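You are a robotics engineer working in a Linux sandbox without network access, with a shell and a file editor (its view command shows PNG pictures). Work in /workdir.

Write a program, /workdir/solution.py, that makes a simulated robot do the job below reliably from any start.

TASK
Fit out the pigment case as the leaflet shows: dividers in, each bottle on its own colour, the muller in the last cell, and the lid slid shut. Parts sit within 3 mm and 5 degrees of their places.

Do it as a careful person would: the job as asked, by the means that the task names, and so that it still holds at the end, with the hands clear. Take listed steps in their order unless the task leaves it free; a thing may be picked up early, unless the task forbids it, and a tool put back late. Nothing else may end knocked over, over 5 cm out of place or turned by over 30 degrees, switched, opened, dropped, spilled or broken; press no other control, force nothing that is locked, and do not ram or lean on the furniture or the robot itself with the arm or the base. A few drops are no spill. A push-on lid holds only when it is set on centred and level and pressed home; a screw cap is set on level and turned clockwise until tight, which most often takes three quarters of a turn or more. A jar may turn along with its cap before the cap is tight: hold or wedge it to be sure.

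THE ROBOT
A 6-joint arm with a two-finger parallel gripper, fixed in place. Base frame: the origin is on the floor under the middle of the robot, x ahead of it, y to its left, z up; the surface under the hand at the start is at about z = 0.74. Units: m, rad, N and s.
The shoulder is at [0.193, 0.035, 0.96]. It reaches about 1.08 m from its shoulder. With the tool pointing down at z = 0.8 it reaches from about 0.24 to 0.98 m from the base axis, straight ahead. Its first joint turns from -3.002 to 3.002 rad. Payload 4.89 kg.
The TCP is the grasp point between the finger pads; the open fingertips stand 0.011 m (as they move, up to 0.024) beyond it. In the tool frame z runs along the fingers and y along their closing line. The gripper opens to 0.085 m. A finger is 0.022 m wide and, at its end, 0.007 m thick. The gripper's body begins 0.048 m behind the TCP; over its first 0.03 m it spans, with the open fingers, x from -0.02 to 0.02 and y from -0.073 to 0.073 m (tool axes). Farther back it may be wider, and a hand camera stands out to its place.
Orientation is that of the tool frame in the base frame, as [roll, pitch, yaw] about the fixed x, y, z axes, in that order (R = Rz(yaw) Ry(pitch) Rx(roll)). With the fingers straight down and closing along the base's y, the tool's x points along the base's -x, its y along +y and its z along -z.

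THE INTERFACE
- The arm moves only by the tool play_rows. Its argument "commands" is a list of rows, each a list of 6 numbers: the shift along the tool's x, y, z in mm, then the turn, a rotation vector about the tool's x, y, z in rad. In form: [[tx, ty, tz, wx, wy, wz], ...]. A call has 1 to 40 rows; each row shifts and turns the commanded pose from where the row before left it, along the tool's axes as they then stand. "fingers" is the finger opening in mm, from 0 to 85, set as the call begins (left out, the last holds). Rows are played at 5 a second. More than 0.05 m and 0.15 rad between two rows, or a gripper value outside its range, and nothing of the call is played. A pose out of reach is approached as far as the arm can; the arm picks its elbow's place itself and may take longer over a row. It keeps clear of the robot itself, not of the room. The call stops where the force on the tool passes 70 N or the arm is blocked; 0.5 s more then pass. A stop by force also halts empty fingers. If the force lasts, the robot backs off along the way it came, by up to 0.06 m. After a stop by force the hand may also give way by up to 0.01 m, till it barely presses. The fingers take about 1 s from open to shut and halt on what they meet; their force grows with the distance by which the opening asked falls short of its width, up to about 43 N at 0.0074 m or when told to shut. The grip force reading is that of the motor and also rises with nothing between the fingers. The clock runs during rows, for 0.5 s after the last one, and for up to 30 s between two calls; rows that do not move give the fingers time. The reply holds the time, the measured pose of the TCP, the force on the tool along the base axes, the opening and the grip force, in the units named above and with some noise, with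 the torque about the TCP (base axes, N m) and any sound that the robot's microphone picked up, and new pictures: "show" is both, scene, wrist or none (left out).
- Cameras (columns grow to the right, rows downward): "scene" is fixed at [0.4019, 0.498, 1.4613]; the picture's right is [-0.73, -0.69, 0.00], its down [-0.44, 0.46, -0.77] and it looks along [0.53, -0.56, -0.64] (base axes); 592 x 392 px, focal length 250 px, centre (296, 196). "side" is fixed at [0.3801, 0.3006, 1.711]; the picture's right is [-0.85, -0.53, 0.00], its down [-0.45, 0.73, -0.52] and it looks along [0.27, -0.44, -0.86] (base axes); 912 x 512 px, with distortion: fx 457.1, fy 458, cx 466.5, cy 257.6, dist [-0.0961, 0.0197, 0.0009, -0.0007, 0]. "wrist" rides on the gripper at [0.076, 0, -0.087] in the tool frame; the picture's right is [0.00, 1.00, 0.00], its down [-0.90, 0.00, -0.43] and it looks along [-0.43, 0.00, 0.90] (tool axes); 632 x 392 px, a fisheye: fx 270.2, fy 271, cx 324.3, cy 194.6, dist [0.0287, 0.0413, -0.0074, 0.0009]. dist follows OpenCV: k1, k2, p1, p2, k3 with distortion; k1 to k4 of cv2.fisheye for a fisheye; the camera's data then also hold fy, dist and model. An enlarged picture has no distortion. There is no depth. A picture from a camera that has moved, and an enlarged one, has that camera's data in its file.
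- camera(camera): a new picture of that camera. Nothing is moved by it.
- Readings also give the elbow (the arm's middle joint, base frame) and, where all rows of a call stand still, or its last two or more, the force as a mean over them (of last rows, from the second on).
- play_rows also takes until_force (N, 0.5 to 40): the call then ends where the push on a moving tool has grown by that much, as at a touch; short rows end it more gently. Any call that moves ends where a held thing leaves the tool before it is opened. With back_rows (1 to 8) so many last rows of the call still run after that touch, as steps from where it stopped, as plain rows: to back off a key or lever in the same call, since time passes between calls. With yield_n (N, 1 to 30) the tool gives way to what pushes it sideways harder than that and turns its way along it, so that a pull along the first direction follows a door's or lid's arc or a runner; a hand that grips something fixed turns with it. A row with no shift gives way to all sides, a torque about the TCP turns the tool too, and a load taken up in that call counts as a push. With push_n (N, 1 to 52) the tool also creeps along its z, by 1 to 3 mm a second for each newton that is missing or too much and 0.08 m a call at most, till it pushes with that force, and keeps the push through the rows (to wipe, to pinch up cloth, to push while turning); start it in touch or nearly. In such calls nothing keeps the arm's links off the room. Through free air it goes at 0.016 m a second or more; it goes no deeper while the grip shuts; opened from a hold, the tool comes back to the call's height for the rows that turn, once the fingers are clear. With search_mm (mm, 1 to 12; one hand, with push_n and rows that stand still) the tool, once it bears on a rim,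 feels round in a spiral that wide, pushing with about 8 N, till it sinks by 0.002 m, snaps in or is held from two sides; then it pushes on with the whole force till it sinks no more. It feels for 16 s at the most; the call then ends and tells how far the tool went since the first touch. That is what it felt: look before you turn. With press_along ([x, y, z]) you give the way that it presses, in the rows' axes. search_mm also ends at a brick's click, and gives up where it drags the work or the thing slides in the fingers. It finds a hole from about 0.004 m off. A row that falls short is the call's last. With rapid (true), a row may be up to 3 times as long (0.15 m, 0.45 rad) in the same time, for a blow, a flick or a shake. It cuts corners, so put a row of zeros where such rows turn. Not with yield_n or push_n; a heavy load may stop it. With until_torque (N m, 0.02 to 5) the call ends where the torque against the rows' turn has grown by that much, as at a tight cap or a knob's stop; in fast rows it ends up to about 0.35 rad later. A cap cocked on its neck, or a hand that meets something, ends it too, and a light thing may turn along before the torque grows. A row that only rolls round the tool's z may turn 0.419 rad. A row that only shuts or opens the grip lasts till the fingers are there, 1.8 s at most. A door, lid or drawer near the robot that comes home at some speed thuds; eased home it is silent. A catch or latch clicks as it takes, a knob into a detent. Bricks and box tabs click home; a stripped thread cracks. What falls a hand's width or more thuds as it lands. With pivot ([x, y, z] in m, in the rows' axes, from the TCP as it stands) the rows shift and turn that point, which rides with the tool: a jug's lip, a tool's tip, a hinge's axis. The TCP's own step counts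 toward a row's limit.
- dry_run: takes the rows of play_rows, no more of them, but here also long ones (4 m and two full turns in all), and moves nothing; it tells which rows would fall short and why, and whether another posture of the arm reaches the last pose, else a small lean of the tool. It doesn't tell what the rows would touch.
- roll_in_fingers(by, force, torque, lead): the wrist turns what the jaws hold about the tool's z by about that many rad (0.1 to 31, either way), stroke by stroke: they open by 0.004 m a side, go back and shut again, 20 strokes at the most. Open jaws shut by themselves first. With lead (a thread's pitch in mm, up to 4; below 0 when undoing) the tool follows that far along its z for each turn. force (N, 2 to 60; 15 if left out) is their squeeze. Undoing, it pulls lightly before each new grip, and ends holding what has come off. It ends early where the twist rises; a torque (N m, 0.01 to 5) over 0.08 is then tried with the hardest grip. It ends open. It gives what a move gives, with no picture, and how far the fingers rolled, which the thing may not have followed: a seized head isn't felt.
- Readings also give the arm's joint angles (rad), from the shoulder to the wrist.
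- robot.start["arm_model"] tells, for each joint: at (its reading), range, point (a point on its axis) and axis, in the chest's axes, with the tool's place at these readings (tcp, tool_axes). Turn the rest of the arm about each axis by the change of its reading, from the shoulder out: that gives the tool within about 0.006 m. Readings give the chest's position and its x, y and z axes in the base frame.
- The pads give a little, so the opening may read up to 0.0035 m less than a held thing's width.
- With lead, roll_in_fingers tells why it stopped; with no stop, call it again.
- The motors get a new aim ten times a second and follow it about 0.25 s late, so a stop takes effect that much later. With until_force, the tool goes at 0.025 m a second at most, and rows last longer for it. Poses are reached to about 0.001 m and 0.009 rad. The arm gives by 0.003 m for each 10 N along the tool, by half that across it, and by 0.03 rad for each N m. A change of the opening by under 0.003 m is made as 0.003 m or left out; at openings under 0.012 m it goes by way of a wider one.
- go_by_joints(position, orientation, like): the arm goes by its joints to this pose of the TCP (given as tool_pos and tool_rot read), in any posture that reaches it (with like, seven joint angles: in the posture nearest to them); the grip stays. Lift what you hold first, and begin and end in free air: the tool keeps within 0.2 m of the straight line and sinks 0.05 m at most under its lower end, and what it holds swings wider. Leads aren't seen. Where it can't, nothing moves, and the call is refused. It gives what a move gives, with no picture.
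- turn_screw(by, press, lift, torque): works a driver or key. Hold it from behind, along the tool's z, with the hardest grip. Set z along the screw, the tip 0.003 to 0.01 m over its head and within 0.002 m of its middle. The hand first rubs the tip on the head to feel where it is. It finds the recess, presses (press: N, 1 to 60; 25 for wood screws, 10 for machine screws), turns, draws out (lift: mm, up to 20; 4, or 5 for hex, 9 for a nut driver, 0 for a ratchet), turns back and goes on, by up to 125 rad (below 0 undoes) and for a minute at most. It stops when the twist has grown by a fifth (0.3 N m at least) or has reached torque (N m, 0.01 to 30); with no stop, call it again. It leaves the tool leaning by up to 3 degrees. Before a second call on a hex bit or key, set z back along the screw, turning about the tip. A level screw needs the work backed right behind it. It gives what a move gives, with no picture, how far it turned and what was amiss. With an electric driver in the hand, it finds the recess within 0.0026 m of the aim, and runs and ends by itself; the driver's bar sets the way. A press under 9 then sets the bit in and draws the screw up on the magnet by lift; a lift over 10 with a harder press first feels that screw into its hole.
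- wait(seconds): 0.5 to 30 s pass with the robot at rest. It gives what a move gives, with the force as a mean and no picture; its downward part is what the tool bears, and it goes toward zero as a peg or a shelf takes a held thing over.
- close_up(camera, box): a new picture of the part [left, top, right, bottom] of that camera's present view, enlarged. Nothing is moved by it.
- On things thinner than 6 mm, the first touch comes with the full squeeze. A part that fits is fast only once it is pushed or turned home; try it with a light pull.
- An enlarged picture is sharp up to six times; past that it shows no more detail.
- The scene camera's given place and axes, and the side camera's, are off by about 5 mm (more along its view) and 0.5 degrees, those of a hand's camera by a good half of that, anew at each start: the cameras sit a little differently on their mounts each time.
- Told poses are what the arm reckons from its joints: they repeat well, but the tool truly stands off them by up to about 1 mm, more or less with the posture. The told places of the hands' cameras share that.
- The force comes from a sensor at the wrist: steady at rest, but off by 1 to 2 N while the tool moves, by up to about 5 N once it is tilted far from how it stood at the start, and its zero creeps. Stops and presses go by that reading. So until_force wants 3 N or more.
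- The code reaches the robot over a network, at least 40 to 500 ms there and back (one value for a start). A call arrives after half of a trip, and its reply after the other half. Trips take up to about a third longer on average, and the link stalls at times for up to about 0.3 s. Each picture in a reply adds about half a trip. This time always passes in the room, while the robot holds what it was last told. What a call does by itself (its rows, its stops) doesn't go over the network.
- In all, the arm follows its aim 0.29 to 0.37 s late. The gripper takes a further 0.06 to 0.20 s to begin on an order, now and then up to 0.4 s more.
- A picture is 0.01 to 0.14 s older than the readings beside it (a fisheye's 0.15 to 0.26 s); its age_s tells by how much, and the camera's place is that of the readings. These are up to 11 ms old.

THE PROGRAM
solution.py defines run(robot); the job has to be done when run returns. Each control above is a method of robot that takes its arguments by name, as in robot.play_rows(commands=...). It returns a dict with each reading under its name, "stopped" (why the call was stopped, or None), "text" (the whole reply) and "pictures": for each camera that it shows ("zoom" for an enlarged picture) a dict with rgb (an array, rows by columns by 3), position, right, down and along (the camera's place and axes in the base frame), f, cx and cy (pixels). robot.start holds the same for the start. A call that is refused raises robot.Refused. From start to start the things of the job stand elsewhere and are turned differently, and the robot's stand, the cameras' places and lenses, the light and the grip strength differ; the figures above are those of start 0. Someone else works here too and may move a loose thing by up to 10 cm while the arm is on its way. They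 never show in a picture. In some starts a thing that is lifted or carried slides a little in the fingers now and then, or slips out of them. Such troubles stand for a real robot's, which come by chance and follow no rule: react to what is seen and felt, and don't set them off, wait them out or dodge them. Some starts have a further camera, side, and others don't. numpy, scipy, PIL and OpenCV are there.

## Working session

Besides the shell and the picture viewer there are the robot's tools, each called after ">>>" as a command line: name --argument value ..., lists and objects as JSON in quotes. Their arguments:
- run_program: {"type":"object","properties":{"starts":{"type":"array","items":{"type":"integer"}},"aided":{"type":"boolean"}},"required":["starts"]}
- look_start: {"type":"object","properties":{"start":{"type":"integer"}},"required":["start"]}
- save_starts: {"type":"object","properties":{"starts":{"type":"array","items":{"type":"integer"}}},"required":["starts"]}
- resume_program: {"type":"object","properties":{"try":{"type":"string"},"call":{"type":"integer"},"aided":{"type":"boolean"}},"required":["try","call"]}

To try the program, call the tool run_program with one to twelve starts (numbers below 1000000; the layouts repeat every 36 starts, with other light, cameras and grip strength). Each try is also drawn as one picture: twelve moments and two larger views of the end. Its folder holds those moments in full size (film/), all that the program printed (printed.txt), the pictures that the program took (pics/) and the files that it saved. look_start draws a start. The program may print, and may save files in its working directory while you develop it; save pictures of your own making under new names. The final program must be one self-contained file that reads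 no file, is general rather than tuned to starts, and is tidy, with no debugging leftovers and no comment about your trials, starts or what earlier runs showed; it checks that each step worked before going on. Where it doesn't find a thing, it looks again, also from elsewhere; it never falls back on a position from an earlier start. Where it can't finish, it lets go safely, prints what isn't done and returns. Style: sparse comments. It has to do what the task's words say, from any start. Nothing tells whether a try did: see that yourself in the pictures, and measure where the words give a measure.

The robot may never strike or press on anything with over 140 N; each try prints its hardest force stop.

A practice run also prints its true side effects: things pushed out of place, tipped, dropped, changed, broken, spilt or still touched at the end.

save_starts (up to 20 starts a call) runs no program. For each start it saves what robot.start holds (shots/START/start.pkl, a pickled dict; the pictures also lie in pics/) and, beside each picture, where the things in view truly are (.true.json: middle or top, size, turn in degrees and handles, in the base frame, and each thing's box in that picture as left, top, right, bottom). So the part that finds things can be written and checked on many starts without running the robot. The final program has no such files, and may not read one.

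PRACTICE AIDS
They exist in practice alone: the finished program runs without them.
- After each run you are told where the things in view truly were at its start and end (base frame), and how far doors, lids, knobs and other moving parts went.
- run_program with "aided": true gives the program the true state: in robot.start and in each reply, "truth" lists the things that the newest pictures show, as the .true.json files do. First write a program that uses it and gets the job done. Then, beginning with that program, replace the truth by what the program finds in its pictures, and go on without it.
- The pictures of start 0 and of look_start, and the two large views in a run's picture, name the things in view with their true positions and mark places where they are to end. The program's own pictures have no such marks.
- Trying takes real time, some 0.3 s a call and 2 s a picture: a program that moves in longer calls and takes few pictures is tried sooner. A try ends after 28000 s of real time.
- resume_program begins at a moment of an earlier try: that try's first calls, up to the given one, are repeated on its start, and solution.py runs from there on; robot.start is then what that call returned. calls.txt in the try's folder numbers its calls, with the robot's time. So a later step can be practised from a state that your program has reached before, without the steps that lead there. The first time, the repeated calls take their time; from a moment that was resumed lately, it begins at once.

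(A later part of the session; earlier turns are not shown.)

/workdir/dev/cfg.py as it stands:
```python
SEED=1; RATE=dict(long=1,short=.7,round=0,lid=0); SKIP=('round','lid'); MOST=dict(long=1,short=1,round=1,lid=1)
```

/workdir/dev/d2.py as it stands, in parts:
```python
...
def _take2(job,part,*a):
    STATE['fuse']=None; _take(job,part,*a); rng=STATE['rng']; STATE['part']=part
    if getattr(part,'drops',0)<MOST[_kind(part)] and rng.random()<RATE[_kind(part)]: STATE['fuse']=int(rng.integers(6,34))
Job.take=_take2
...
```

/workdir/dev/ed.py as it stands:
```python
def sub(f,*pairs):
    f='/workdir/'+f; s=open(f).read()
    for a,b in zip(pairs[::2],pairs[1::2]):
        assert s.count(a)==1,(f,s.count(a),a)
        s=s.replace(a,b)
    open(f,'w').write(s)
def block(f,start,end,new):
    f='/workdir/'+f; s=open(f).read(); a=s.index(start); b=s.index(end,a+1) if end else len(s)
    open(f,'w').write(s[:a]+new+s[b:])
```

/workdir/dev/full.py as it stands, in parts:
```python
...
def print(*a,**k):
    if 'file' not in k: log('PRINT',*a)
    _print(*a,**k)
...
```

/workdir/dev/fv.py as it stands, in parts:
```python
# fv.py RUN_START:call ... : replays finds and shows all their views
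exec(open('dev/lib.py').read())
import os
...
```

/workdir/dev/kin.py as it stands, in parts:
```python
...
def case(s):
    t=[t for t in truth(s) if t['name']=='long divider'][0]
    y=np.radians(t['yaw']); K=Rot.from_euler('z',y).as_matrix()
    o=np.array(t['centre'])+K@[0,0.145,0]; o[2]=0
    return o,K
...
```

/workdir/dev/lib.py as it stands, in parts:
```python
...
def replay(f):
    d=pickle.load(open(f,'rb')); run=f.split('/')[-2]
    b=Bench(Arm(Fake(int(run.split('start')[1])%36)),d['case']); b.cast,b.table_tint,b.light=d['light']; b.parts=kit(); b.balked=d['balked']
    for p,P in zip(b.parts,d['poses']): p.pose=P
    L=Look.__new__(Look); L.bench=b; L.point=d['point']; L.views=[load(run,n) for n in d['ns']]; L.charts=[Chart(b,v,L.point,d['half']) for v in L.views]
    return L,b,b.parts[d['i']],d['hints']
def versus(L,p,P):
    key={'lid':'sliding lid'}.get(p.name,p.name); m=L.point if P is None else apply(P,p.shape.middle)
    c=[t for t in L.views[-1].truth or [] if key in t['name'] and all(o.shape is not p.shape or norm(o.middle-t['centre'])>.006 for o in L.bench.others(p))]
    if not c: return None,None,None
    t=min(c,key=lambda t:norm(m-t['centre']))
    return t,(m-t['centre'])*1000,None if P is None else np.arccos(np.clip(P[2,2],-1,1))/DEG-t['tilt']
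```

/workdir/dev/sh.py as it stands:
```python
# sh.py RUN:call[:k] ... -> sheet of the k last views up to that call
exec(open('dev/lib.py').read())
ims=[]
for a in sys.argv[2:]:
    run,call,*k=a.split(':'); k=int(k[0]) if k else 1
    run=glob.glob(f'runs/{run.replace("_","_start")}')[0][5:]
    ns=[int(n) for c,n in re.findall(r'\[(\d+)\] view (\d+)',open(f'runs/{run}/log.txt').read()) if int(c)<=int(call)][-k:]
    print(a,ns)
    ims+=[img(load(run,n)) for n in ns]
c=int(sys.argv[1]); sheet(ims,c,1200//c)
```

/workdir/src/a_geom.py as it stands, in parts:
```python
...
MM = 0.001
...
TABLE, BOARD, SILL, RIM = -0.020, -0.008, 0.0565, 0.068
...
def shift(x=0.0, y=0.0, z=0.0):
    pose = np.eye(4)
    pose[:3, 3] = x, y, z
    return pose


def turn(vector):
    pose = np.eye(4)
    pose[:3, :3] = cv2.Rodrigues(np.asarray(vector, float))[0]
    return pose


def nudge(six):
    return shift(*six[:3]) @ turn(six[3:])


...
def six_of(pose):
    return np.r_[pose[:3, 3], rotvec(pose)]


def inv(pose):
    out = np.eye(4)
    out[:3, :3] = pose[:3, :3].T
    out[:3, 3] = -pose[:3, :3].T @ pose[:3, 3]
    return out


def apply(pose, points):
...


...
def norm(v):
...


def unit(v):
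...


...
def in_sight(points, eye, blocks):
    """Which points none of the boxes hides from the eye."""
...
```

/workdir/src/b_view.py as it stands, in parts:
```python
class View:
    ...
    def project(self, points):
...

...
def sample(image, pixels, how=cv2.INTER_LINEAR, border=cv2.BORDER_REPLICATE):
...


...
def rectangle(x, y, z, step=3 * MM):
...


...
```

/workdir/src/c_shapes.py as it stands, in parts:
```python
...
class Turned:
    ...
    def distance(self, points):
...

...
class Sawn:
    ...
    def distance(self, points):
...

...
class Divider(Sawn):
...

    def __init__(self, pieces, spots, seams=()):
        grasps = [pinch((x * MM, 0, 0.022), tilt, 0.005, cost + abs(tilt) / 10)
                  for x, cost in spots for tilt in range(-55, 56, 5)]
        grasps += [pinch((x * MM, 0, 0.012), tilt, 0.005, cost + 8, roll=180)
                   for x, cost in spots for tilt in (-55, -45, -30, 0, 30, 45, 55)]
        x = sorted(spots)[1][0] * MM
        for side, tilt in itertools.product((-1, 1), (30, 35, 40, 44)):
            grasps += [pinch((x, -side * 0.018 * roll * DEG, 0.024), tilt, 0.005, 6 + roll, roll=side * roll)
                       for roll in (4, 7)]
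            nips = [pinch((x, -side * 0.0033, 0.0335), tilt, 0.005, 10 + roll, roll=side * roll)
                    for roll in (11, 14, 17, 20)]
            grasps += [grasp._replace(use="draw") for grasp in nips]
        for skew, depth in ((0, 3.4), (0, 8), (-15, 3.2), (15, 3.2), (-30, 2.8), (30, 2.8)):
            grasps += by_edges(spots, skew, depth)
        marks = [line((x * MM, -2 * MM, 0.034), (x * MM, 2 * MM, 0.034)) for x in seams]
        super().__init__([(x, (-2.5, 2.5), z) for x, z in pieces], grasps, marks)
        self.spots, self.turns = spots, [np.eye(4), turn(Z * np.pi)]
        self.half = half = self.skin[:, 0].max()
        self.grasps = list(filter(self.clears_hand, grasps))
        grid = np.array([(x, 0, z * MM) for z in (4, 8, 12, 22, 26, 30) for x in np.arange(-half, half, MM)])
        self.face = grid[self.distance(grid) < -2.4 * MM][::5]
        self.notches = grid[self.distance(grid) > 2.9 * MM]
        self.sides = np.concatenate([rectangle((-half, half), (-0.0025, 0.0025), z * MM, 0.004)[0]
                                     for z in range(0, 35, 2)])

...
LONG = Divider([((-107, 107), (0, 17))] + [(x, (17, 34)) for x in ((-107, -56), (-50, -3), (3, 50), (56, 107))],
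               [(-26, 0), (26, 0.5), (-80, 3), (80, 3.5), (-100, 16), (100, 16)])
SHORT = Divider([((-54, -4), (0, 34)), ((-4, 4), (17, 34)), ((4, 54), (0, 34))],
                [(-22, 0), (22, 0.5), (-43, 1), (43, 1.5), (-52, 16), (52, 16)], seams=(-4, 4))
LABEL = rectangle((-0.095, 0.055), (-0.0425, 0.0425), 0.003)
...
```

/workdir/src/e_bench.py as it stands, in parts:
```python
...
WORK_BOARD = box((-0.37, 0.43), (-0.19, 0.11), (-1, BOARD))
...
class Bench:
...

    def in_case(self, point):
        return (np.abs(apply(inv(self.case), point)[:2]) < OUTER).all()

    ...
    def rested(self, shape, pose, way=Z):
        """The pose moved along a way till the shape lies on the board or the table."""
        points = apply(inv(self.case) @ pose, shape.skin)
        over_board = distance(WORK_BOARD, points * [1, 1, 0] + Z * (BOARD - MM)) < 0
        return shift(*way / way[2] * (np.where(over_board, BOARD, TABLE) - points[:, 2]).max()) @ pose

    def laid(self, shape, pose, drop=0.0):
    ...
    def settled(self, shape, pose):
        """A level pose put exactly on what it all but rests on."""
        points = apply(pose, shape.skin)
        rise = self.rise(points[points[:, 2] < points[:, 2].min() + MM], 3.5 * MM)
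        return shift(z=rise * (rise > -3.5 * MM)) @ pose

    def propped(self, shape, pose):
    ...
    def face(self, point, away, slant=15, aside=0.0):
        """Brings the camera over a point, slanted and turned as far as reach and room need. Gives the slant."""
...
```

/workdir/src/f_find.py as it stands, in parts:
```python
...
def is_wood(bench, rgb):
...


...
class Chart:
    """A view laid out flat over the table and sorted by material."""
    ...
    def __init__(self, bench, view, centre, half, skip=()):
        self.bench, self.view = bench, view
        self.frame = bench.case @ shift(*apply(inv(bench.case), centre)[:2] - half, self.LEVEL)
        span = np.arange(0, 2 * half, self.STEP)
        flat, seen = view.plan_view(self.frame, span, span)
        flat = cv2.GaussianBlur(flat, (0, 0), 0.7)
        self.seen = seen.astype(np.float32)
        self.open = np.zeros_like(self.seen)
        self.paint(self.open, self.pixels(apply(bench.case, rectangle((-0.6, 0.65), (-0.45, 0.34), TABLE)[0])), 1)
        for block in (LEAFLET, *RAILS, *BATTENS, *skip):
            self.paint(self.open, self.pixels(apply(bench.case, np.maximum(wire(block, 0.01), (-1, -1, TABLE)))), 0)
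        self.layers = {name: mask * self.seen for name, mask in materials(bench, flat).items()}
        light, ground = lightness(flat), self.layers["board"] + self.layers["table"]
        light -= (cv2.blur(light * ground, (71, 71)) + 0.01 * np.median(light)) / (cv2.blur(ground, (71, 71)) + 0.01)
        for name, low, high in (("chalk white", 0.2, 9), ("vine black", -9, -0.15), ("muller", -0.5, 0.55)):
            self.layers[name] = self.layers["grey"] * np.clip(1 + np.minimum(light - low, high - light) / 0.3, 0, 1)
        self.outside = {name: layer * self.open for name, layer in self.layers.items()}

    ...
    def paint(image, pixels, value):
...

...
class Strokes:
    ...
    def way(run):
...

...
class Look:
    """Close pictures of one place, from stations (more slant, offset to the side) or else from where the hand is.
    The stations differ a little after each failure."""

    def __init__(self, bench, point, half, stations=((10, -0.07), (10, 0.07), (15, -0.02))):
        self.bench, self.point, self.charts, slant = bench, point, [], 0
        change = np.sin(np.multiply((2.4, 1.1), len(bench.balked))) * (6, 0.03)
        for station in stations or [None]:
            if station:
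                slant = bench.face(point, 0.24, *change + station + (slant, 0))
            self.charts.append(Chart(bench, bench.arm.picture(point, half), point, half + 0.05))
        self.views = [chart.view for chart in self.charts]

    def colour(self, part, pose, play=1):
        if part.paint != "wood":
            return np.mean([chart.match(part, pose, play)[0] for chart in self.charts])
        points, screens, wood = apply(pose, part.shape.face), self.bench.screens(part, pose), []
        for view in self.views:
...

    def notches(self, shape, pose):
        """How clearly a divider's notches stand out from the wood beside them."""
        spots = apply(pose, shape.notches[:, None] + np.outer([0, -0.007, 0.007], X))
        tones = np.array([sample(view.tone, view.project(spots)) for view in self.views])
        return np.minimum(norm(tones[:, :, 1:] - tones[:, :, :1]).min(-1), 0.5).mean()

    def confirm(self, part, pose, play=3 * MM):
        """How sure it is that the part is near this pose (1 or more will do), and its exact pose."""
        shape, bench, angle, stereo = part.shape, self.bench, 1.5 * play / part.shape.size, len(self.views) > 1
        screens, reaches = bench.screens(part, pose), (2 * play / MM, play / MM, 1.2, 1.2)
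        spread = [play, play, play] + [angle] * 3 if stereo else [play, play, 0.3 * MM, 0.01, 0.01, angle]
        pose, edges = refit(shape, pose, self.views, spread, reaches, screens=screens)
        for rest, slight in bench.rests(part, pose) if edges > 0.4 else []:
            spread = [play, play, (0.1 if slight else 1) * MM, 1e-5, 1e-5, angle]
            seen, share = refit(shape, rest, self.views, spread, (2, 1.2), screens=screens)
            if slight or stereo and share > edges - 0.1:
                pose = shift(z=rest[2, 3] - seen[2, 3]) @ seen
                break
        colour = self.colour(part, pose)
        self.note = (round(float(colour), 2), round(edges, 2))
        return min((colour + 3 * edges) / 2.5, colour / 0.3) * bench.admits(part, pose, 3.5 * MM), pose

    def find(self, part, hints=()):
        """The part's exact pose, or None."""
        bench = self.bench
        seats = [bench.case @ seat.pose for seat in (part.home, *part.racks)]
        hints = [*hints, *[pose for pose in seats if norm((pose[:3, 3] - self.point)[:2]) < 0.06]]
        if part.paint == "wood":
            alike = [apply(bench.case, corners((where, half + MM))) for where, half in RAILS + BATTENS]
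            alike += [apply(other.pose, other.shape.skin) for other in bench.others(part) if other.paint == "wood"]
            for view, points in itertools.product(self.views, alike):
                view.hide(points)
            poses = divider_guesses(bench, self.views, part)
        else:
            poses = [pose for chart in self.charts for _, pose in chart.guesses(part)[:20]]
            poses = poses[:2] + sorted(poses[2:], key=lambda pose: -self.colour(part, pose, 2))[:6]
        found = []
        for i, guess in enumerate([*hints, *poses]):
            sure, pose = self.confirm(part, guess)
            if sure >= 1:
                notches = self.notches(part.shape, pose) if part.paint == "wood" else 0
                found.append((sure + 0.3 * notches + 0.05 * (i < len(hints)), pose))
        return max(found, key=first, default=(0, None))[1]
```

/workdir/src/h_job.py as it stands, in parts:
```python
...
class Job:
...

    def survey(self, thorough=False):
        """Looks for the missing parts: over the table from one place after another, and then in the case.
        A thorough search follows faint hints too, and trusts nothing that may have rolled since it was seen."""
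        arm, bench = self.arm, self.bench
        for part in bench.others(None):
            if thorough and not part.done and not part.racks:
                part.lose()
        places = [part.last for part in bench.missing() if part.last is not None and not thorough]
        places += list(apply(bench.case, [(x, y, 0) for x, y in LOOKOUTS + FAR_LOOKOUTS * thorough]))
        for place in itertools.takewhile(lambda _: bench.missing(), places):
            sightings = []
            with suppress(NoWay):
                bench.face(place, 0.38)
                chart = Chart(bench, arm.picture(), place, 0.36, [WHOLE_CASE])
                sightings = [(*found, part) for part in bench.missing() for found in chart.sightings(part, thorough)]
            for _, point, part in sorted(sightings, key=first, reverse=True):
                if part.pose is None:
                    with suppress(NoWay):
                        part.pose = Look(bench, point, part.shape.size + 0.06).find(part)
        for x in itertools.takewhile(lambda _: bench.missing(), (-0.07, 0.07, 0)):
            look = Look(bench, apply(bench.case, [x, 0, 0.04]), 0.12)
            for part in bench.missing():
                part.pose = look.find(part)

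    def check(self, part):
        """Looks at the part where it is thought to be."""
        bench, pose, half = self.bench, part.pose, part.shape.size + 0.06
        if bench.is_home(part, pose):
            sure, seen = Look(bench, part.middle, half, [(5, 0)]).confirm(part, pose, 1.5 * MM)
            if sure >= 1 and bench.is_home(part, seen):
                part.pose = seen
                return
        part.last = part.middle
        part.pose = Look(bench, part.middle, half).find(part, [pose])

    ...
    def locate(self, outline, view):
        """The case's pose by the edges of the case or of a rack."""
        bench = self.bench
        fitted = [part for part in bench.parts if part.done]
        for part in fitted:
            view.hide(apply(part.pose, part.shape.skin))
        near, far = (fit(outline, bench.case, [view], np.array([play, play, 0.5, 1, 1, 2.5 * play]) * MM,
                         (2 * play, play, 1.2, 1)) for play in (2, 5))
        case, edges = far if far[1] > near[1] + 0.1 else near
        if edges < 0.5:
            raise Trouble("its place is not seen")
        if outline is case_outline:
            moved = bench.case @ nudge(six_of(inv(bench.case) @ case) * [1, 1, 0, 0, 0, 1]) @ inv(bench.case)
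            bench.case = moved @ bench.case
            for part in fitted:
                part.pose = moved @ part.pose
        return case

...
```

View /workdir/pics/m.png

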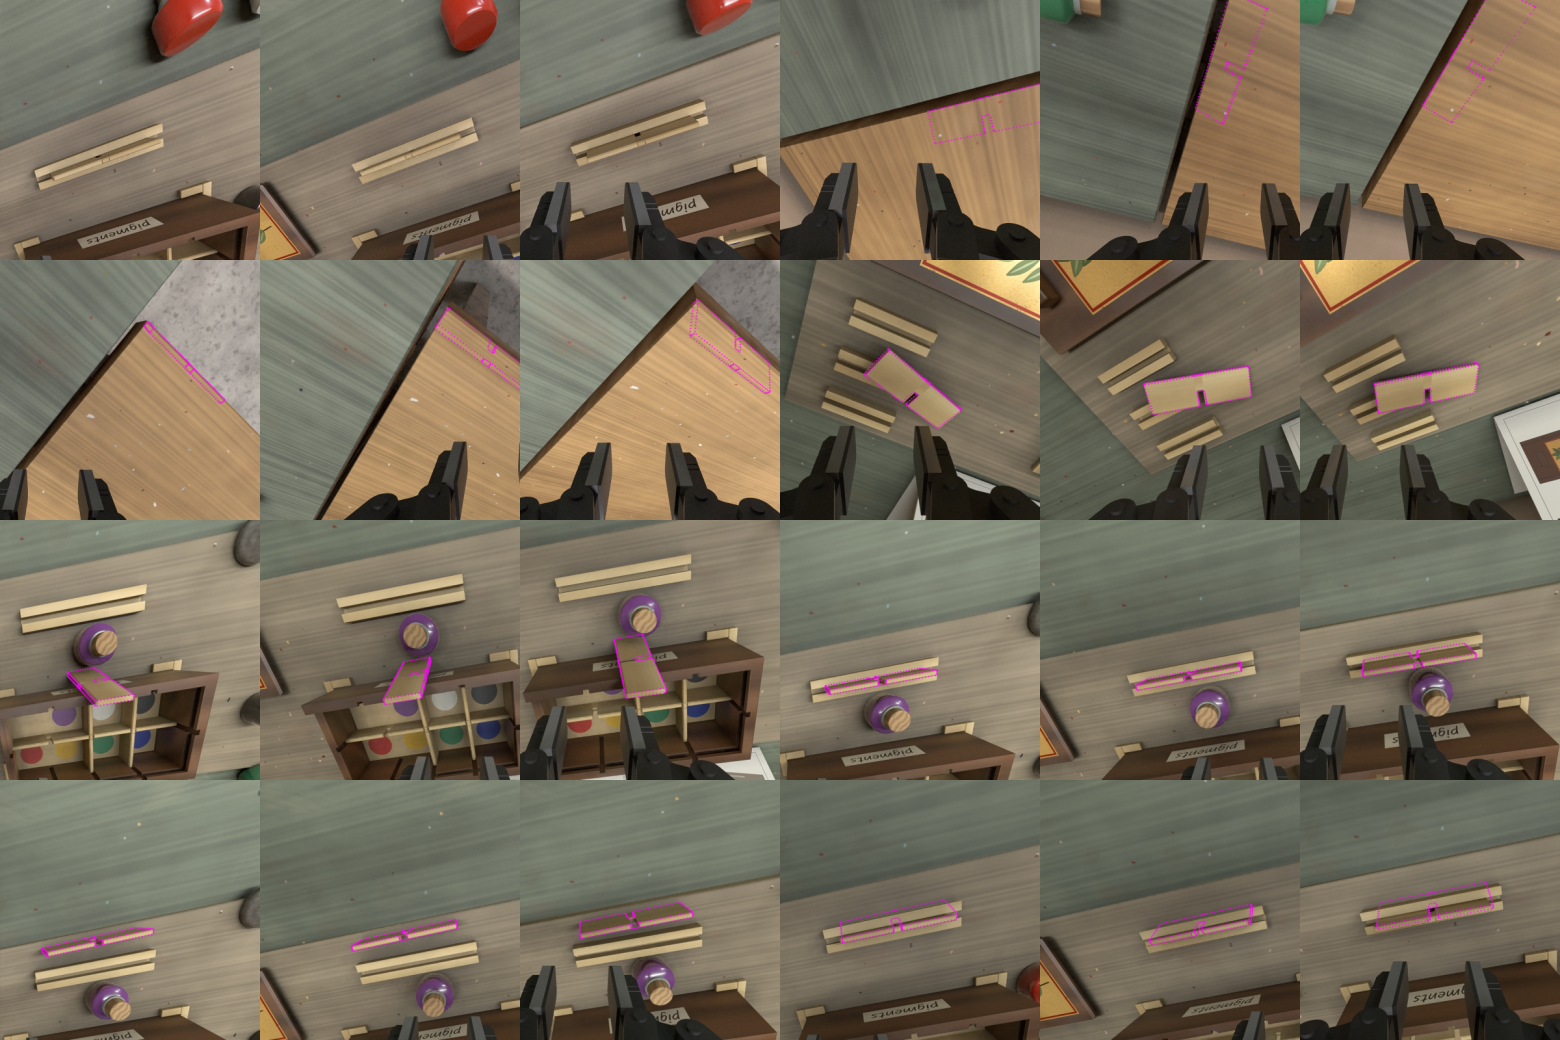

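```bash
cd /workdir && cat > /tmp/e.py <<'EOF'
exec(open('dev/ed.py').read())
block('src/f_find.py','    def notches(self','    def confirm(','''    def notches(self, part, pose):
        """How much more a divider's notches stand out from the wood beside them than the webs across from them."""
        shape, screens = part.shape, self.bench.screens(part, pose)
        spots = apply(pose, shape.probes[:, None] + np.outer([0, -0.007, 0.007], X))
        normals, weights, contrasts = shape.probe_normals @ pose[:3, :3].T, [], []
        for view in self.views:
            facing = np.maximum(0, (unit(view.eye - spots[:, 0]) * normals).sum(1))
            weights.append(facing * in_sight(spots[:, 0], view.eye, screens))
            tones = sample(view.tone, view.project(spots))
            contrasts.append(np.minimum(norm(tones[:, 1:] - tones[:, :1]).min(1), 0.5) - 0.12)
        signs = np.sign(shape.distance(shape.probes) - MM)
        return np.sum(signs * weights * contrasts) / (np.sum(weights) + 1)

    def stands_out(self, part, pose):
        """Whether a divider is set off from what lies round it, as a patch of wooden furniture is not."""
        around = []
        for view in self.views:
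            spots = view.project(apply(pose, part.shape.skin))
            mask = np.zeros_like(view.free)
            Chart.paint(mask, np.clip(spots, -3e3, 3e3), 1)
            ring = cv2.dilate(mask, np.ones((25, 25))) > cv2.dilate(mask, np.ones((7, 7)))
            around += list(is_wood(self.bench, view.rgb[ring & (view.free > 0)]))
        return sum(around) < 0.3 * len(around)

''')
sub('src/f_find.py','''            if sure >= 1:
                notches = self.notches(part.shape, pose) if part.paint == "wood" else 0
                found.append((sure + 0.3 * notches + 0.05 * (i < len(hints)), pose))''',
'''            if sure >= 1 and (not wood or self.stands_out(part, pose)):
                found.append((sure + (wood and self.notches(part, pose)) + 0.05 * (i < len(hints)), pose))''',
'''        bench = self.bench
        seats =''','''        bench, wood = self.bench, part.paint == "wood"
        seats =''','''        if part.paint == "wood":
            alike''','''        if wood:
            alike''',
'rectangle((-0.6, 0.65), (-0.45, 0.34), TABLE)','rectangle((-0.56, 0.65), (-0.45, 0.34), TABLE)',
'''    """Close pictures of one place, from stations (more slant, offset to the side) or else from where the hand is.
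    The stations differ a little after each failure."""

    def __init__(self, bench, point, half, stations=((10, -0.07), (10, 0.07), (15, -0.02))):
        self.bench, self.point, self.charts, slant = bench, point, [], 0
        change = np.sin(np.multiply((2.4, 1.1), len(bench.balked))) * (6, 0.03)
        for station in stations or [None]:
            if station:
                slant = bench.face(point, 0.24, *change + station + (slant, 0))''',
'''    """Close pictures of one place, from stations (slant, offset to the side) or else from where the hand is.
    The stations differ a little after each failure."""
    STEEP, SLANTED = ((10, -0.07), (20, 0.07), (35, -0.02)), ((10, -0.1), (32, 0.1), (48, -0.03))

    def __init__(self, bench, point, half, stations=STEEP):
        self.bench, self.point, self.charts, slant = bench, point, [], -10
        lower, aside = np.sin(np.multiply((2.4, 1.1), len(bench.balked))) * (6, 0.03)
        for station in stations or [None]:
            if station:
                slant = bench.face(point, 0.24, max(station[0] + lower, slant + 11), station[1] + aside)''')
sub('src/c_shapes.py','''        self.notches = grid[self.distance(grid) > 2.9 * MM]
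''','''        across = [(side * 2.5, z, side * Y) for side in (-1, 1) for z in (3, 8, 13, 21, 26, 31)]
        across += [(0, 0, -2 * Z), (0, 34, 2 * Z)]
        self.probes = np.array([(x, y, z) for x in notches for y, z, _ in across]) * MM
        self.probe_normals = np.array([normal for *_, normal in across] * len(notches))
''','def __init__(self, pieces, spots, seams=()):','def __init__(self, pieces, spots, notches, seams=()):',
'(-100, 16), (100, 16)])','(-100, 16), (100, 16)], notches=(-53, 0, 53))',
'(52, 16)], seams','(52, 16)], notches=(0,), seams')
sub('src/h_job.py','''                        part.pose = Look(bench, point, part.shape.size + 0.06).find(part)''','''                        self.seek(part, point)''',
'''        bench, pose, half = self.bench, part.pose, part.shape.size + 0.06
''','''        bench, pose = self.bench, part.pose
''','Look(bench, part.middle, half, [(5, 0)])','Look(bench, part.middle, part.shape.size + 0.06, [(5, 0)])',
'''        part.pose = Look(bench, part.middle, half).find(part, [pose])''','''        self.seek(part, part.middle, [pose])''',
'''    def survey(self''','''    def seek(self, part, point, hints=()):
        stations = Look.SLANTED if part.paint == "wood" and not self.bench.in_case(point) else Look.STEEP
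        part.pose = Look(self.bench, point, part.shape.size + 0.06, stations).find(part, hints)

    def survey(self''')
EOF
python3 /tmp/e.py && cat > dev/t17.py <<'EOF'
exec(open('dev/lib.py').read())
src=open('src/f_find.py').read(); import textwrap
f=textwrap.dedent(src[src.index('    def stands_out'):src.index('    def confirm')]).replace('return sum(around) < 0.3 * len(around)','return np.mean(around)'); exec(f)
fs=[f for pat in sys.argv[2:] for f in sorted(glob.glob(f'runs/{pat}*/f*_[0-3].pkl'))][int(sys.argv[1])::2]
for fn in fs:
    L,b,p,h=replay(fn); L.stands_out=lambda *a:True
    try: P=L.find(p,h)
    except Trouble: continue
    t,e,da=versus(L,p,P)
    if P is None: continue
    Q=P@shift(z=.034)@turn(X*np.pi)
    print(fn[5:-4],'far' if t is None or norm(e)>12 else 'flip' if abs(da)>25 else 'ok',t and t['tilt'],round(L.notches(p,P)-L.notches(p,Q),2),round(stands_out(L,p,P),2),round(L.confirm(p,P)[0],2),flush=True)
EOF
export OMP_NUM_THREADS=1; (python3 dev/t17.py 0 027 > /tmp/a.txt 2>&1 & python3 dev/t17.py 1 027 > /tmp/b.txt 2>&1; wait); cat /tmp/a.txt /tmp/b.txt | sort > /tmp/c.txt; wc -l /tmp/c.txt; echo OKs-unusual; awk '$2=="ok" && ($4<0.15 || $5>0.12 || $6<1.15)' /tmp/c.txt; echo BAD; awk '$2!="ok"{printf "%s %s %s %s %s; ", substr($1,10),$2,$4,$5,$6}' /tmp/c.txt
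```

```text
114 /tmp/c.txt
OKs-unusual
027_start112/f0130_0 ok 90 0.37 0.18 1.35
027_start112/f0248_3 ok 0 0.11 0.0 1.52
027_start112/f0264_3 ok 0 0.12 0.0 1.55
027_start112/f0325_3 ok 90 0.04 0.01 1.31
027_start112/f0346_3 ok 0 0.06 0.0 1.2
027_start113/f0183_1 ok 90 0.3 0.19 1.3
027_start113/f0263_2 ok 90 0.11 0.1 1.39
027_start113/f0548_3 ok 0 0.14 0.0 1.51
027_start114/f0169_1 ok 90 0.06 0.14 1.37
027_start114/f0262_3 ok 0 0.14 0.0 1.54
027_start116/f0092_0 ok 0 0.43 0.27 1.38
027_start116/f0098_1 ok 0 0.11 0.0 1.52
027_start116/f0114_1 ok 0 0.12 0.0 1.5
027_start116/f0136_2 ok 0 0.14 0.01 1.47
027_start116/f0158_3 ok 0 0.04 0.0 1.49
027_start117/f0158_2 ok 0 0.14 0.01 1.45
027_start117/f0180_3 ok 0 0.11 0.0 1.53
027_start117/f0237_3 ok 0 0.11 0.0 1.54
027_start118/f0096_0 ok 12 0.46 0.3 1.37
027_start118/f0120_1 ok 0 0.14 0.0 1.42
027_start118/f0189_1 ok 0 0.19 0.0 0.0
027_start118/f0247_2 ok 90 0.19 0.16 1.29
027_start118/f0330_3 ok 90 0.11 0.11 1.3
BAD
113/f0293_2 far 0.03 0.41 1.0; 113/f0321_2 far 0.09 0.58 1.16; 113/f0329_2 far 0.12 0.53 1.18; 113/f0343_2 far 0.07 0.49 1.12; 113/f0357_2 far 0.07 0.66 1.03; 113/f0370_2 far 0.11 0.51 1.19; 113/f0378_2 far -0.01 0.51 1.06; 113/f0391_2 far 0.03 0.55 1.04; 113/f0404_2 far 0.1 0.58 1.09; 113/f0418_2 far 0.11 0.54 1.06; 113/f0432_2 far -0.0 0.57 1.1; 113/f0440_2 far 0.09 0.57 1.0; 113/f0448_2 far 0.08 0.66 0.9; 113/f0462_2 far 0.12 0.56 1.07; 113/f0470_2 far 0.11 0.59 0.97; 113/f0484_2 far 0.1 0.57 1.07; 113/f0492_2 far 0.03 0.65 1.01; 113/f0500_2 far 0.09 0.6 1.09; 113/f0513_2 far 0.1 0.46 1.07; 113/f0521_2 far 0.09 0.54 1.08; 113/f0535_2 far 0.07 0.54 0.99; 114/f0189_1 flip 0.01 0.01 1.29; 118/f0350_3 far -0.11 0.07 1.05; 118/f0486_3 far 0.06 0.01 1.07; 118/f0494_3 flip -0.44 0.01 1.17; 118/f0567_3 flip -0.43 0.01 1.4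; 118/f0659_3 far 0.15 0.75 1.25; 118/f0667_3 flip 0.11 0.71 1.35; 118/f0675_3 far 0.16 0.75 1.26; 118/f0685_3 far 0.09 0.74 1.21; 118/f0695_3 flip 0.06 0.69 1.23; 118/f0703_3 far 0.15 0.73 1.2; 118/f0713_3 far 0.19 0.85 1.3; 118/f0721_3 far 0.12 0.79 1.27; 118/f0729_3 far 0.14 0.81 1.18; 118/f0737_3 far 0.2 0.92 1.34; 118/f0745_3 far 0.16 0.78 1.24; 118/f0753_3 far 0.11 0.76 1.1; 118/f0761_3 flip 0.11 0.72 1.26; 118/f0769_3 far 0.14 0.45 1.17; 118/f0779_3 far 0.11 0.63 1.22; 118/f0787_3 far 0.12 0.91 1.25; 
```

```bash
cd /workdir && grep SIGHT runs/027_start118/log.txt | awk -F'[][]' '$2>355' | sed 's/SIGHT short divider//; s/true.*//' | cut -c1-150
```

```text
[359]  slid [-0.4  0.3 -1.7 -9.5 -3.6  1.5] case [ 0.   0.3 -0.1] [0.9, 0.9, 0.97, 0.97] 
[366]  slid [ 0.2 -0.4  0.  -0.9 -0.4 -0.7] case [ 0.2 -0.   0.5] [0.86, 0.88, 0.97, 0.97] 
[371]  slid [-0.1  0.1 -0.2 -0.3  3.1  0.6] case [-0.  -0.   0.1] [0.91, 0.91, 0.97, 0.97] 
[378]  slid [-0.2  0.2  0.1  2.2  3.1  2.4] case [ 0.2  0.2 -1.1] [0.88, 0.89, 0.97, 0.97] 
[383]  slid [ 0.1 -0.3  0.  -1.3  5.9 -0.7] case [-0.7 -0.2  0.2] [0.89, 0.89, 0.97, 0.97] 
[390]  slid [-0.2  0.3  0.  -0.3 -0.2 -0.8] case [-0.2 -0.5 -2.4] [0.88, 0.88, 0.97, 0.97] 
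[395]  slid [-0.  -0.3 -0.  -1.1  7.6  3.6] case [0.3 0.3 2.5] [0.88, 0.89, 0.97, 0.97] 
[400]  slid [-0.8  0.1  1.7  1.1 23.1 -1.3] case [ 0.5  0.1 -1.2] [0.89, 0.89, 0.97, 0.98] 
[407]  slid [ 0.6 -0.6  0.1 -0.4  8.2  2.7] case [0. 0. 0.] [0.9, 0.91, 0.88, 0.89] 
[427]  slid [-0.8 -0.7  0.1  0.2  8.2  3. ] case [-0.3  0.1  1.1] [0.9, 0.9, 0.92, 0.92] 
[432]  slid [-0.3 -0.   0.2 -9.7  6.3  1.3] case [ 0.2 -0.  -0.6] [0.89, 0.89, 0.91, 0.91] 
[437]  slid [-0.4 -0.1  0.1 -1.6  1.7  0.3] case [ 0.1 -0.1 -0. ] [0.89, 0.89, 0.9, 0.9] 
[444]  slid [ 0.1  0.1  0.  -0.2  3.8  2.2] case [-0.3  0.2  0.1] [0.91, 0.91, 0.9, 0.9] 
[449]  slid [ 0.  -0.  -0.1 -0.2  4.2 -1.9] case [ 0.2 -0.   1.7] [0.92, 0.93, 0.9, 0.9] 
[454]  slid [-0.3  0.2 -0.4 -0.2  9.   0.4] case [0.2 0.1 1.5] [0.92, 0.92, 0.91, 0.91] 
[459]  slid [ 0.1 -0.1 -0.2  0.5  8.9 -1. ] case [-0.4 -0.5 -1.4] [0.9, 0.9, 0.9, 0.89] 
[464]  slid [-0.1 -0.1 -0.6 -1.5 -4.7  0.1] case [-0.1 -0.1 -0.1] [0.9, 0.89, 0.9, 0.9] 
[475]  slid [  2.1   0.1   1.5  -1.  -53.2   7.4] case [ 0.  0. -0.] [0.9, 0.89, 0.94, 0.94] 
[503]  slid [-0.2  0.   0.1 -5.5  5.3  1.8] case [0.6 0.3 1.3] [0.96, 0.95, 0.95, 0.95] 
[509]  slid [-0.1 -0.1  0.   0.2  1.9  0.6] case [-0.  -0.  -1.8] [0.94, 0.95, 0.96, 0.96] 
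[514]  slid [-0.2 -0.3 -0.  -1.  -0.1 -0.3] case [ 0.1  0.1 -0.1] [0.84, 0.84, 0.95, 0.96] 
[522]  slid [ 0.1  0.5  0.   5.3 -0.3  1.1] case [ 0.1 -0.  -0.6] [0.82, 0.84, 0.97, 0.97] 
[528]  slid [ 0.1 -0.4  0.  -2.3 -2.8 -1.9] case [-0.4 -0.1 -0.7] [0.87, 0.88, 0.97, 0.97] 
[535]  slid [  1.9   0.4   0.1   3.9 -48.7   4. ] case [-0.2 -0.7 -3. ] [0.88, 0.88, 0.97, 0.97] 
[540]  slid [-0.1 -0.2 -0.1  1.8 -1.   0.6] case [0.3 0.6 3.7] [0.91, 0.91, 0.97, 0.98] 
[545]  slid [ 0.1 -0.3 -0.1 -2.  -2.  -0.7] case [ 0.8 -0.   0.9] [0.92, 0.92, 0.97, 0.96] 
[554]  slid [-0.1 -0.3 -0.2 -3.7 -7.3  3.5] case [0. 0. 0.] [0.87, 0.87, 0.91, 0.91] 
[576]  slid [ -0.2   0.1  -0.1 -11.7   2.5   4.1] case [-0.3 -0.1  0.4] [0.91, 0.9, 0.97, 0.97] 
[586]  slid [-0.6 -0.4  0.2 -1.4  3.6  1.4] case [0.1 0.8 1.6] [0.87, 0.91, 0.97, 0.97] 
[593]  slid [-0.2 -0.   0.6 -0.3  4.5 -3.2] case [-0.5  0.3 -1.6] [0.87, 0.87, 0.97, 0.97] 
[604]  slid [-0.2  0.3  0.2  0.3  6.  -0.6] case [-0.1  0.6  0.4] [0.92, 0.91, 0.97, 0.98] 
[619]  slid [ 0.  -0.  -0.2  1.6 -1.1  0.9] case [-3.7 -3.   1.1] [0.9, 0.92, 0.58, 0.62] 
[634]  slid [-0.4 -0.  -0.3 -0.8 -0.2 -1.4] case [0. 0. 0.] [0.88, 0.91, 0.49, 0.48] 
[638]  slid [ 0.3 -0.6  0.3 -1.8  0.1  2.8] case [0. 0. 0.] [0.82, 0.82, 0.57, 0.67] 
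```

```bash
cd /workdir && dev/rg.sh 027_start118 594 622 2>/dev/null | cut -c1-210 | grep -v view | head -40; cat dev/rg.sh; python3 dev/sh.py 4 027_118:603 027_118:618 027_118:633 027_118:637
```

```text
#!/bin/bash
# rg.sh RUN_START from to [exclude]
awk -F'[][]' -v a=$2 -v b=$3 '$2>=a && $2<=b' /workdir/runs/${1/_/_start}/log.txt | grep -v -E "${4:-confirm3|\] view}" | sed -e "s/play_rows//; s/'until_force'/uf/; s/'fingers'/f/; s/\['stopped in row \([0-9]*\): the force on the tool *'\]/STOP\1/; s/'press_along': \[[^]]*\],//; s/ T \[[^]]*\]//; s/  */ /g; s/short divider/sd/" | cut -c1-230
027_118:603 [193]
027_118:618 [195]
027_118:633 [197]
027_118:637 [199]
```

View /workdir/pics/m.png

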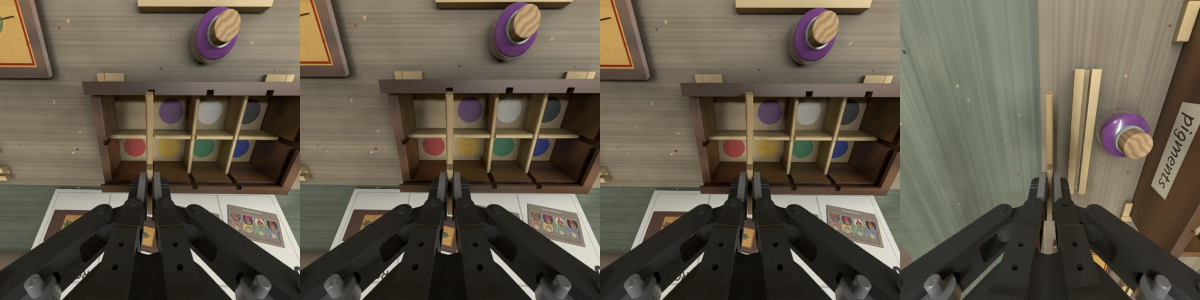

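```bash
cd /workdir && dev/rg.sh 027_118 586 650 | cut -c1-150 | grep -v SIGHT
```

```text
[587] . 3 {} [0.8705, -0.1729, 0.8819] F [0.73, -1.1, -0.79] g 0.0047 32.5 
[588] . 3 {} [0.8707, -0.1729, 0.8855] F [0.09, -0.74, -0.54] g 0.0047 32.0 
[589] . 3 {} [0.8708, -0.1726, 0.8819] F [0.21, -0.46, -0.14] g 0.0047 32.5 
[590] . 11 {uf: 4} [0.8705, -0.1725, 0.8387] F [0.1, -0.7, -0.7] g 0.0047 32.4 STOP6
[591] . 9 {} [0.871, -0.1723, 0.8823] F [0.13, -0.96, -0.06] g 0.0047 32.3 
[594] . 3 {} [0.8718, -0.1731, 0.8821] F [0.43, -0.9, -0.39] g 0.0047 32.3 
[595] . 3 {} [0.8711, -0.1738, 0.8852] F [0.15, -1.26, -0.82] g 0.0047 31.9 
[596] . 3 {} [0.8712, -0.1734, 0.8826] F [0.66, -0.37, -0.24] g 0.0047 31.9 
[597] . 3 {} [0.8715, -0.1732, 0.8854] F [0.58, -0.39, -0.17] g 0.0047 32.5 
[598] . 3 {} [0.8713, -0.1732, 0.8819] F [0.6, -0.9, -0.23] g 0.0047 32.4 
[599] . 3 {} [0.8705, -0.1735, 0.8852] F [0.45, -0.99, -0.07] g 0.0047 32.5 
[600] . 3 {} [0.8712, -0.1735, 0.8827] F [0.68, -0.78, -0.1] g 0.0047 32.4 
[601] . 11 {uf: 4} [0.8707, -0.1732, 0.852] F [0.7, -0.8, -0.6] g 0.0047 32.3 STOP5
[602] . 8 {} [0.8711, -0.1736, 0.8824] F [0.4, -1.22, -0.41] g 0.0047 32.1 
[605] . 3 {} [0.8719, -0.173, 0.88] F [0.16, -0.92, 0.13] g 0.0047 32.7 
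[606] . 3 {} [0.8719, -0.1729, 0.8833] F [0.15, -0.68, -0.3] g 0.0047 32.3 
[607] . 3 {} [0.8718, -0.173, 0.8802] F [0.49, -1.08, -0.34] g 0.0047 31.7 
[608] . 3 {} [0.872, -0.1727, 0.8831] F [0.0, -1.09, -0.54] g 0.0047 32.2 
[609] . 3 {} [0.8722, -0.1724, 0.8804] F [0.35, -0.7, -0.29] g 0.0047 32.5 
[610] . 3 {} [0.8723, -0.1722, 0.8834] F [0.17, -0.84, -0.55] g 0.0047 32.3 
[611] . 3 {} [0.8725, -0.1724, 0.8803] F [0.42, -0.71, -0.3] g 0.0047 32.1 
[612] . 3 {} [0.8718, -0.1728, 0.8832] F [-0.35, -0.99, -0.52] g 0.0047 31.9 
[613] . 3 {} [0.8716, -0.1729, 0.8803] F [0.23, -0.82, -0.52] g 0.0047 32.5 
[614] . 3 {} [0.872, -0.1728, 0.8837] F [0.5, -1.05, -0.48] g 0.0047 32.0 
[615] . 3 {} [0.8718, -0.1729, 0.8803] F [0.19, -0.95, -0.33] g 0.0047 32.0 
[616] . 11 {uf: 4} [0.8716, -0.1727, 0.8743] F [0.9, -0.6, -0.4] g 0.0047 31.8 STOP3
[617] . 3 {} [0.8726, -0.172, 0.8806] F [0.75, -0.86, -0.26] g 0.0047 32.3 
[620] . 3 {} [0.8694, -0.1731, 0.8808] F [0.43, -1.42, -0.15] g 0.0047 31.9 
[621] . 3 {} [0.8696, -0.1727, 0.8839] F [-0.12, -1.44, -0.63] g 0.0047 32.3 
[622] . 3 {} [0.8692, -0.1728, 0.8811] F [0.57, -0.77, -0.16] g 0.0047 32.5 
[623] . 3 {} [0.8695, -0.1728, 0.8842] F [0.02, -0.87, -0.14] g 0.0047 32.2 
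[624] . 3 {} [0.8688, -0.1727, 0.8805] F [0.25, -0.6, -0.22] g 0.0047 32.3 
[625] . 3 {} [0.8691, -0.1728, 0.8838] F [0.17, -0.81, -0.36] g 0.0047 32.1 
[626] . 3 {} [0.8698, -0.1725, 0.8807] F [0.41, -0.82, -0.25] g 0.0047 31.8 
[627] . 3 {} [0.869, -0.1729, 0.8838] F [0.55, -0.36, -0.26] g 0.0047 32.0 
[628] . 3 {} [0.8697, -0.1725, 0.8809] F [0.63, -0.86, -0.5] g 0.0047 31.8 
[629] . 3 {} [0.8692, -0.1728, 0.8837] F [0.02, -0.71, 0.0] g 0.0047 32.6 
[630] . 3 {} [0.8693, -0.1725, 0.8806] F [0.27, -1.0, -0.34] g 0.0047 32.1 
[631] . 11 {uf: 4} [0.8695, -0.173, 0.822] F [0.4, -0.8, 0.4] g 0.0047 31.9 STOP7
[632] . 9 {} [0.8692, -0.1726, 0.8807] F [0.63, -1.02, -0.15] g 0.0047 32.2 
[634] PRINT sd: its place is not seen
[635] . wait 0 {'seconds': 0.5} [0.8692, -0.1726, 0.8807] F [0.87, -1.2, -0.21] g 0.0047 32.3 
[636] . 38 {} [0.6719, -0.1421, 0.8255] F [0.11, -0.68, 0.36] g 0.0047 32.4 
[639] . 3 {} [0.6701, -0.1419, 0.8197] F [0.34, -0.65, 0.15] g 0.0047 32.2 
[640] . 3 {} [0.6702, -0.1422, 0.8228] F [0.07, -0.98, -0.06] g 0.0047 31.6 
[641] . 3 {} [0.67, -0.1423, 0.8207] F [0.68, -0.52, -0.12] g 0.0047 32.2 
[642] . 3 {} [0.6699, -0.1429, 0.8229] F [0.18, -0.47, -0.59] g 0.0047 32.0 
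[643] . 3 {} [0.67, -0.1428, 0.8198] F [-0.27, -0.42, 0.24] g 0.0047 32.2 
[644] . 3 {} [0.6699, -0.1429, 0.823] F [0.5, -0.78, -0.29] g 0.0047 32.3 
[645] . 3 {} [0.6699, -0.1426, 0.8199] F [0.41, -0.71, 0.38] g 0.0047 32.5 
[646] . 3 {} [0.6702, -0.1428, 0.823] F [0.15, -0.72, -0.2] g 0.0047 32.4 
[647] . 3 {} [0.6698, -0.1423, 0.82] F [0.17, -0.63, -0.04] g 0.0047 32.1 
[648] . 3 {} [0.6703, -0.1428, 0.8232] F [0.28, -1.16, -0.22] g 0.0047 32.2 
[649] . 3 {} [0.6699, -0.1426, 0.8202] F [0.18, -0.39, -0.21] g 0.0047 32.1 
[650] . 8 {uf: 4} [0.6702, -0.1424, 0.7987] F [1.2, -0.5, 0.4] g 0.0047 32.2 STOP7
```

```bash
cd /workdir && cat > /tmp/e.py <<'EOF'
exec(open('dev/ed.py').read())
sub('src/h_job.py','''            moved = bench.case @ nudge(six_of(inv(bench.case) @ case) * [1, 1, 0, 0, 0, 1]) @ inv(bench.case)
            bench.case = moved @ bench.case
            for part in fitted:
                part.pose = moved @ part.pose
''','''            before = inv(bench.case)
            bench.case = bench.case @ nudge(six_of(before @ case) * [1, 1, 0, 0, 0, 1])
            for part in fitted:
                part.pose = bench.case @ before @ part.pose
''')
sub('src/f_find.py','''        """Whether a divider is set off from what lies round it, as a patch of wooden furniture is not."""
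        around = []
''','''        """Whether a divider is on the board or set off from its ground, unlike a patch of wooden furniture."""
        if self.bench.over_board(pose[:3, 3]):
            return True
        around = []
''')
sub('src/e_bench.py','''        points = apply(inv(self.case) @ pose, shape.skin)
        over_board = distance(WORK_BOARD, points * [1, 1, 0] + Z * (BOARD - MM)) < 0
        return shift(*way / way[2] * (np.where(over_board, BOARD, TABLE) - points[:, 2]).max()) @ pose
''','''        points = apply(pose, shape.skin)
        ground = self.case[2, 3] + np.where(self.over_board(points), BOARD, TABLE)
        return shift(*way / way[2] * (ground - points[:, 2]).max()) @ pose
''','''    def in_case(self, point):''','''    def over_board(self, points):
        return (np.abs(apply(inv(self.case @ WORK_BOARD[0]), points)) < WORK_BOARD[1])[..., :2].all(-1)

    def in_case(self, point):''')
EOF
python3 /tmp/e.py && cp -r src bak/src7 && echo "SEED=2; RATE=dict(long=1,short=.7,round=0,lid=0); SKIP=('round','lid'); MOST=dict(long=2,short=1,round=1,lid=1)" > dev/cfg.py && sed -i 's/rng.integers(6,34)/rng.integers(10,30)/' dev/d2.py && dev/mk.sh "dev/full.py dev/d2.py dev/cfg.py"
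```

```text
(no output)
```

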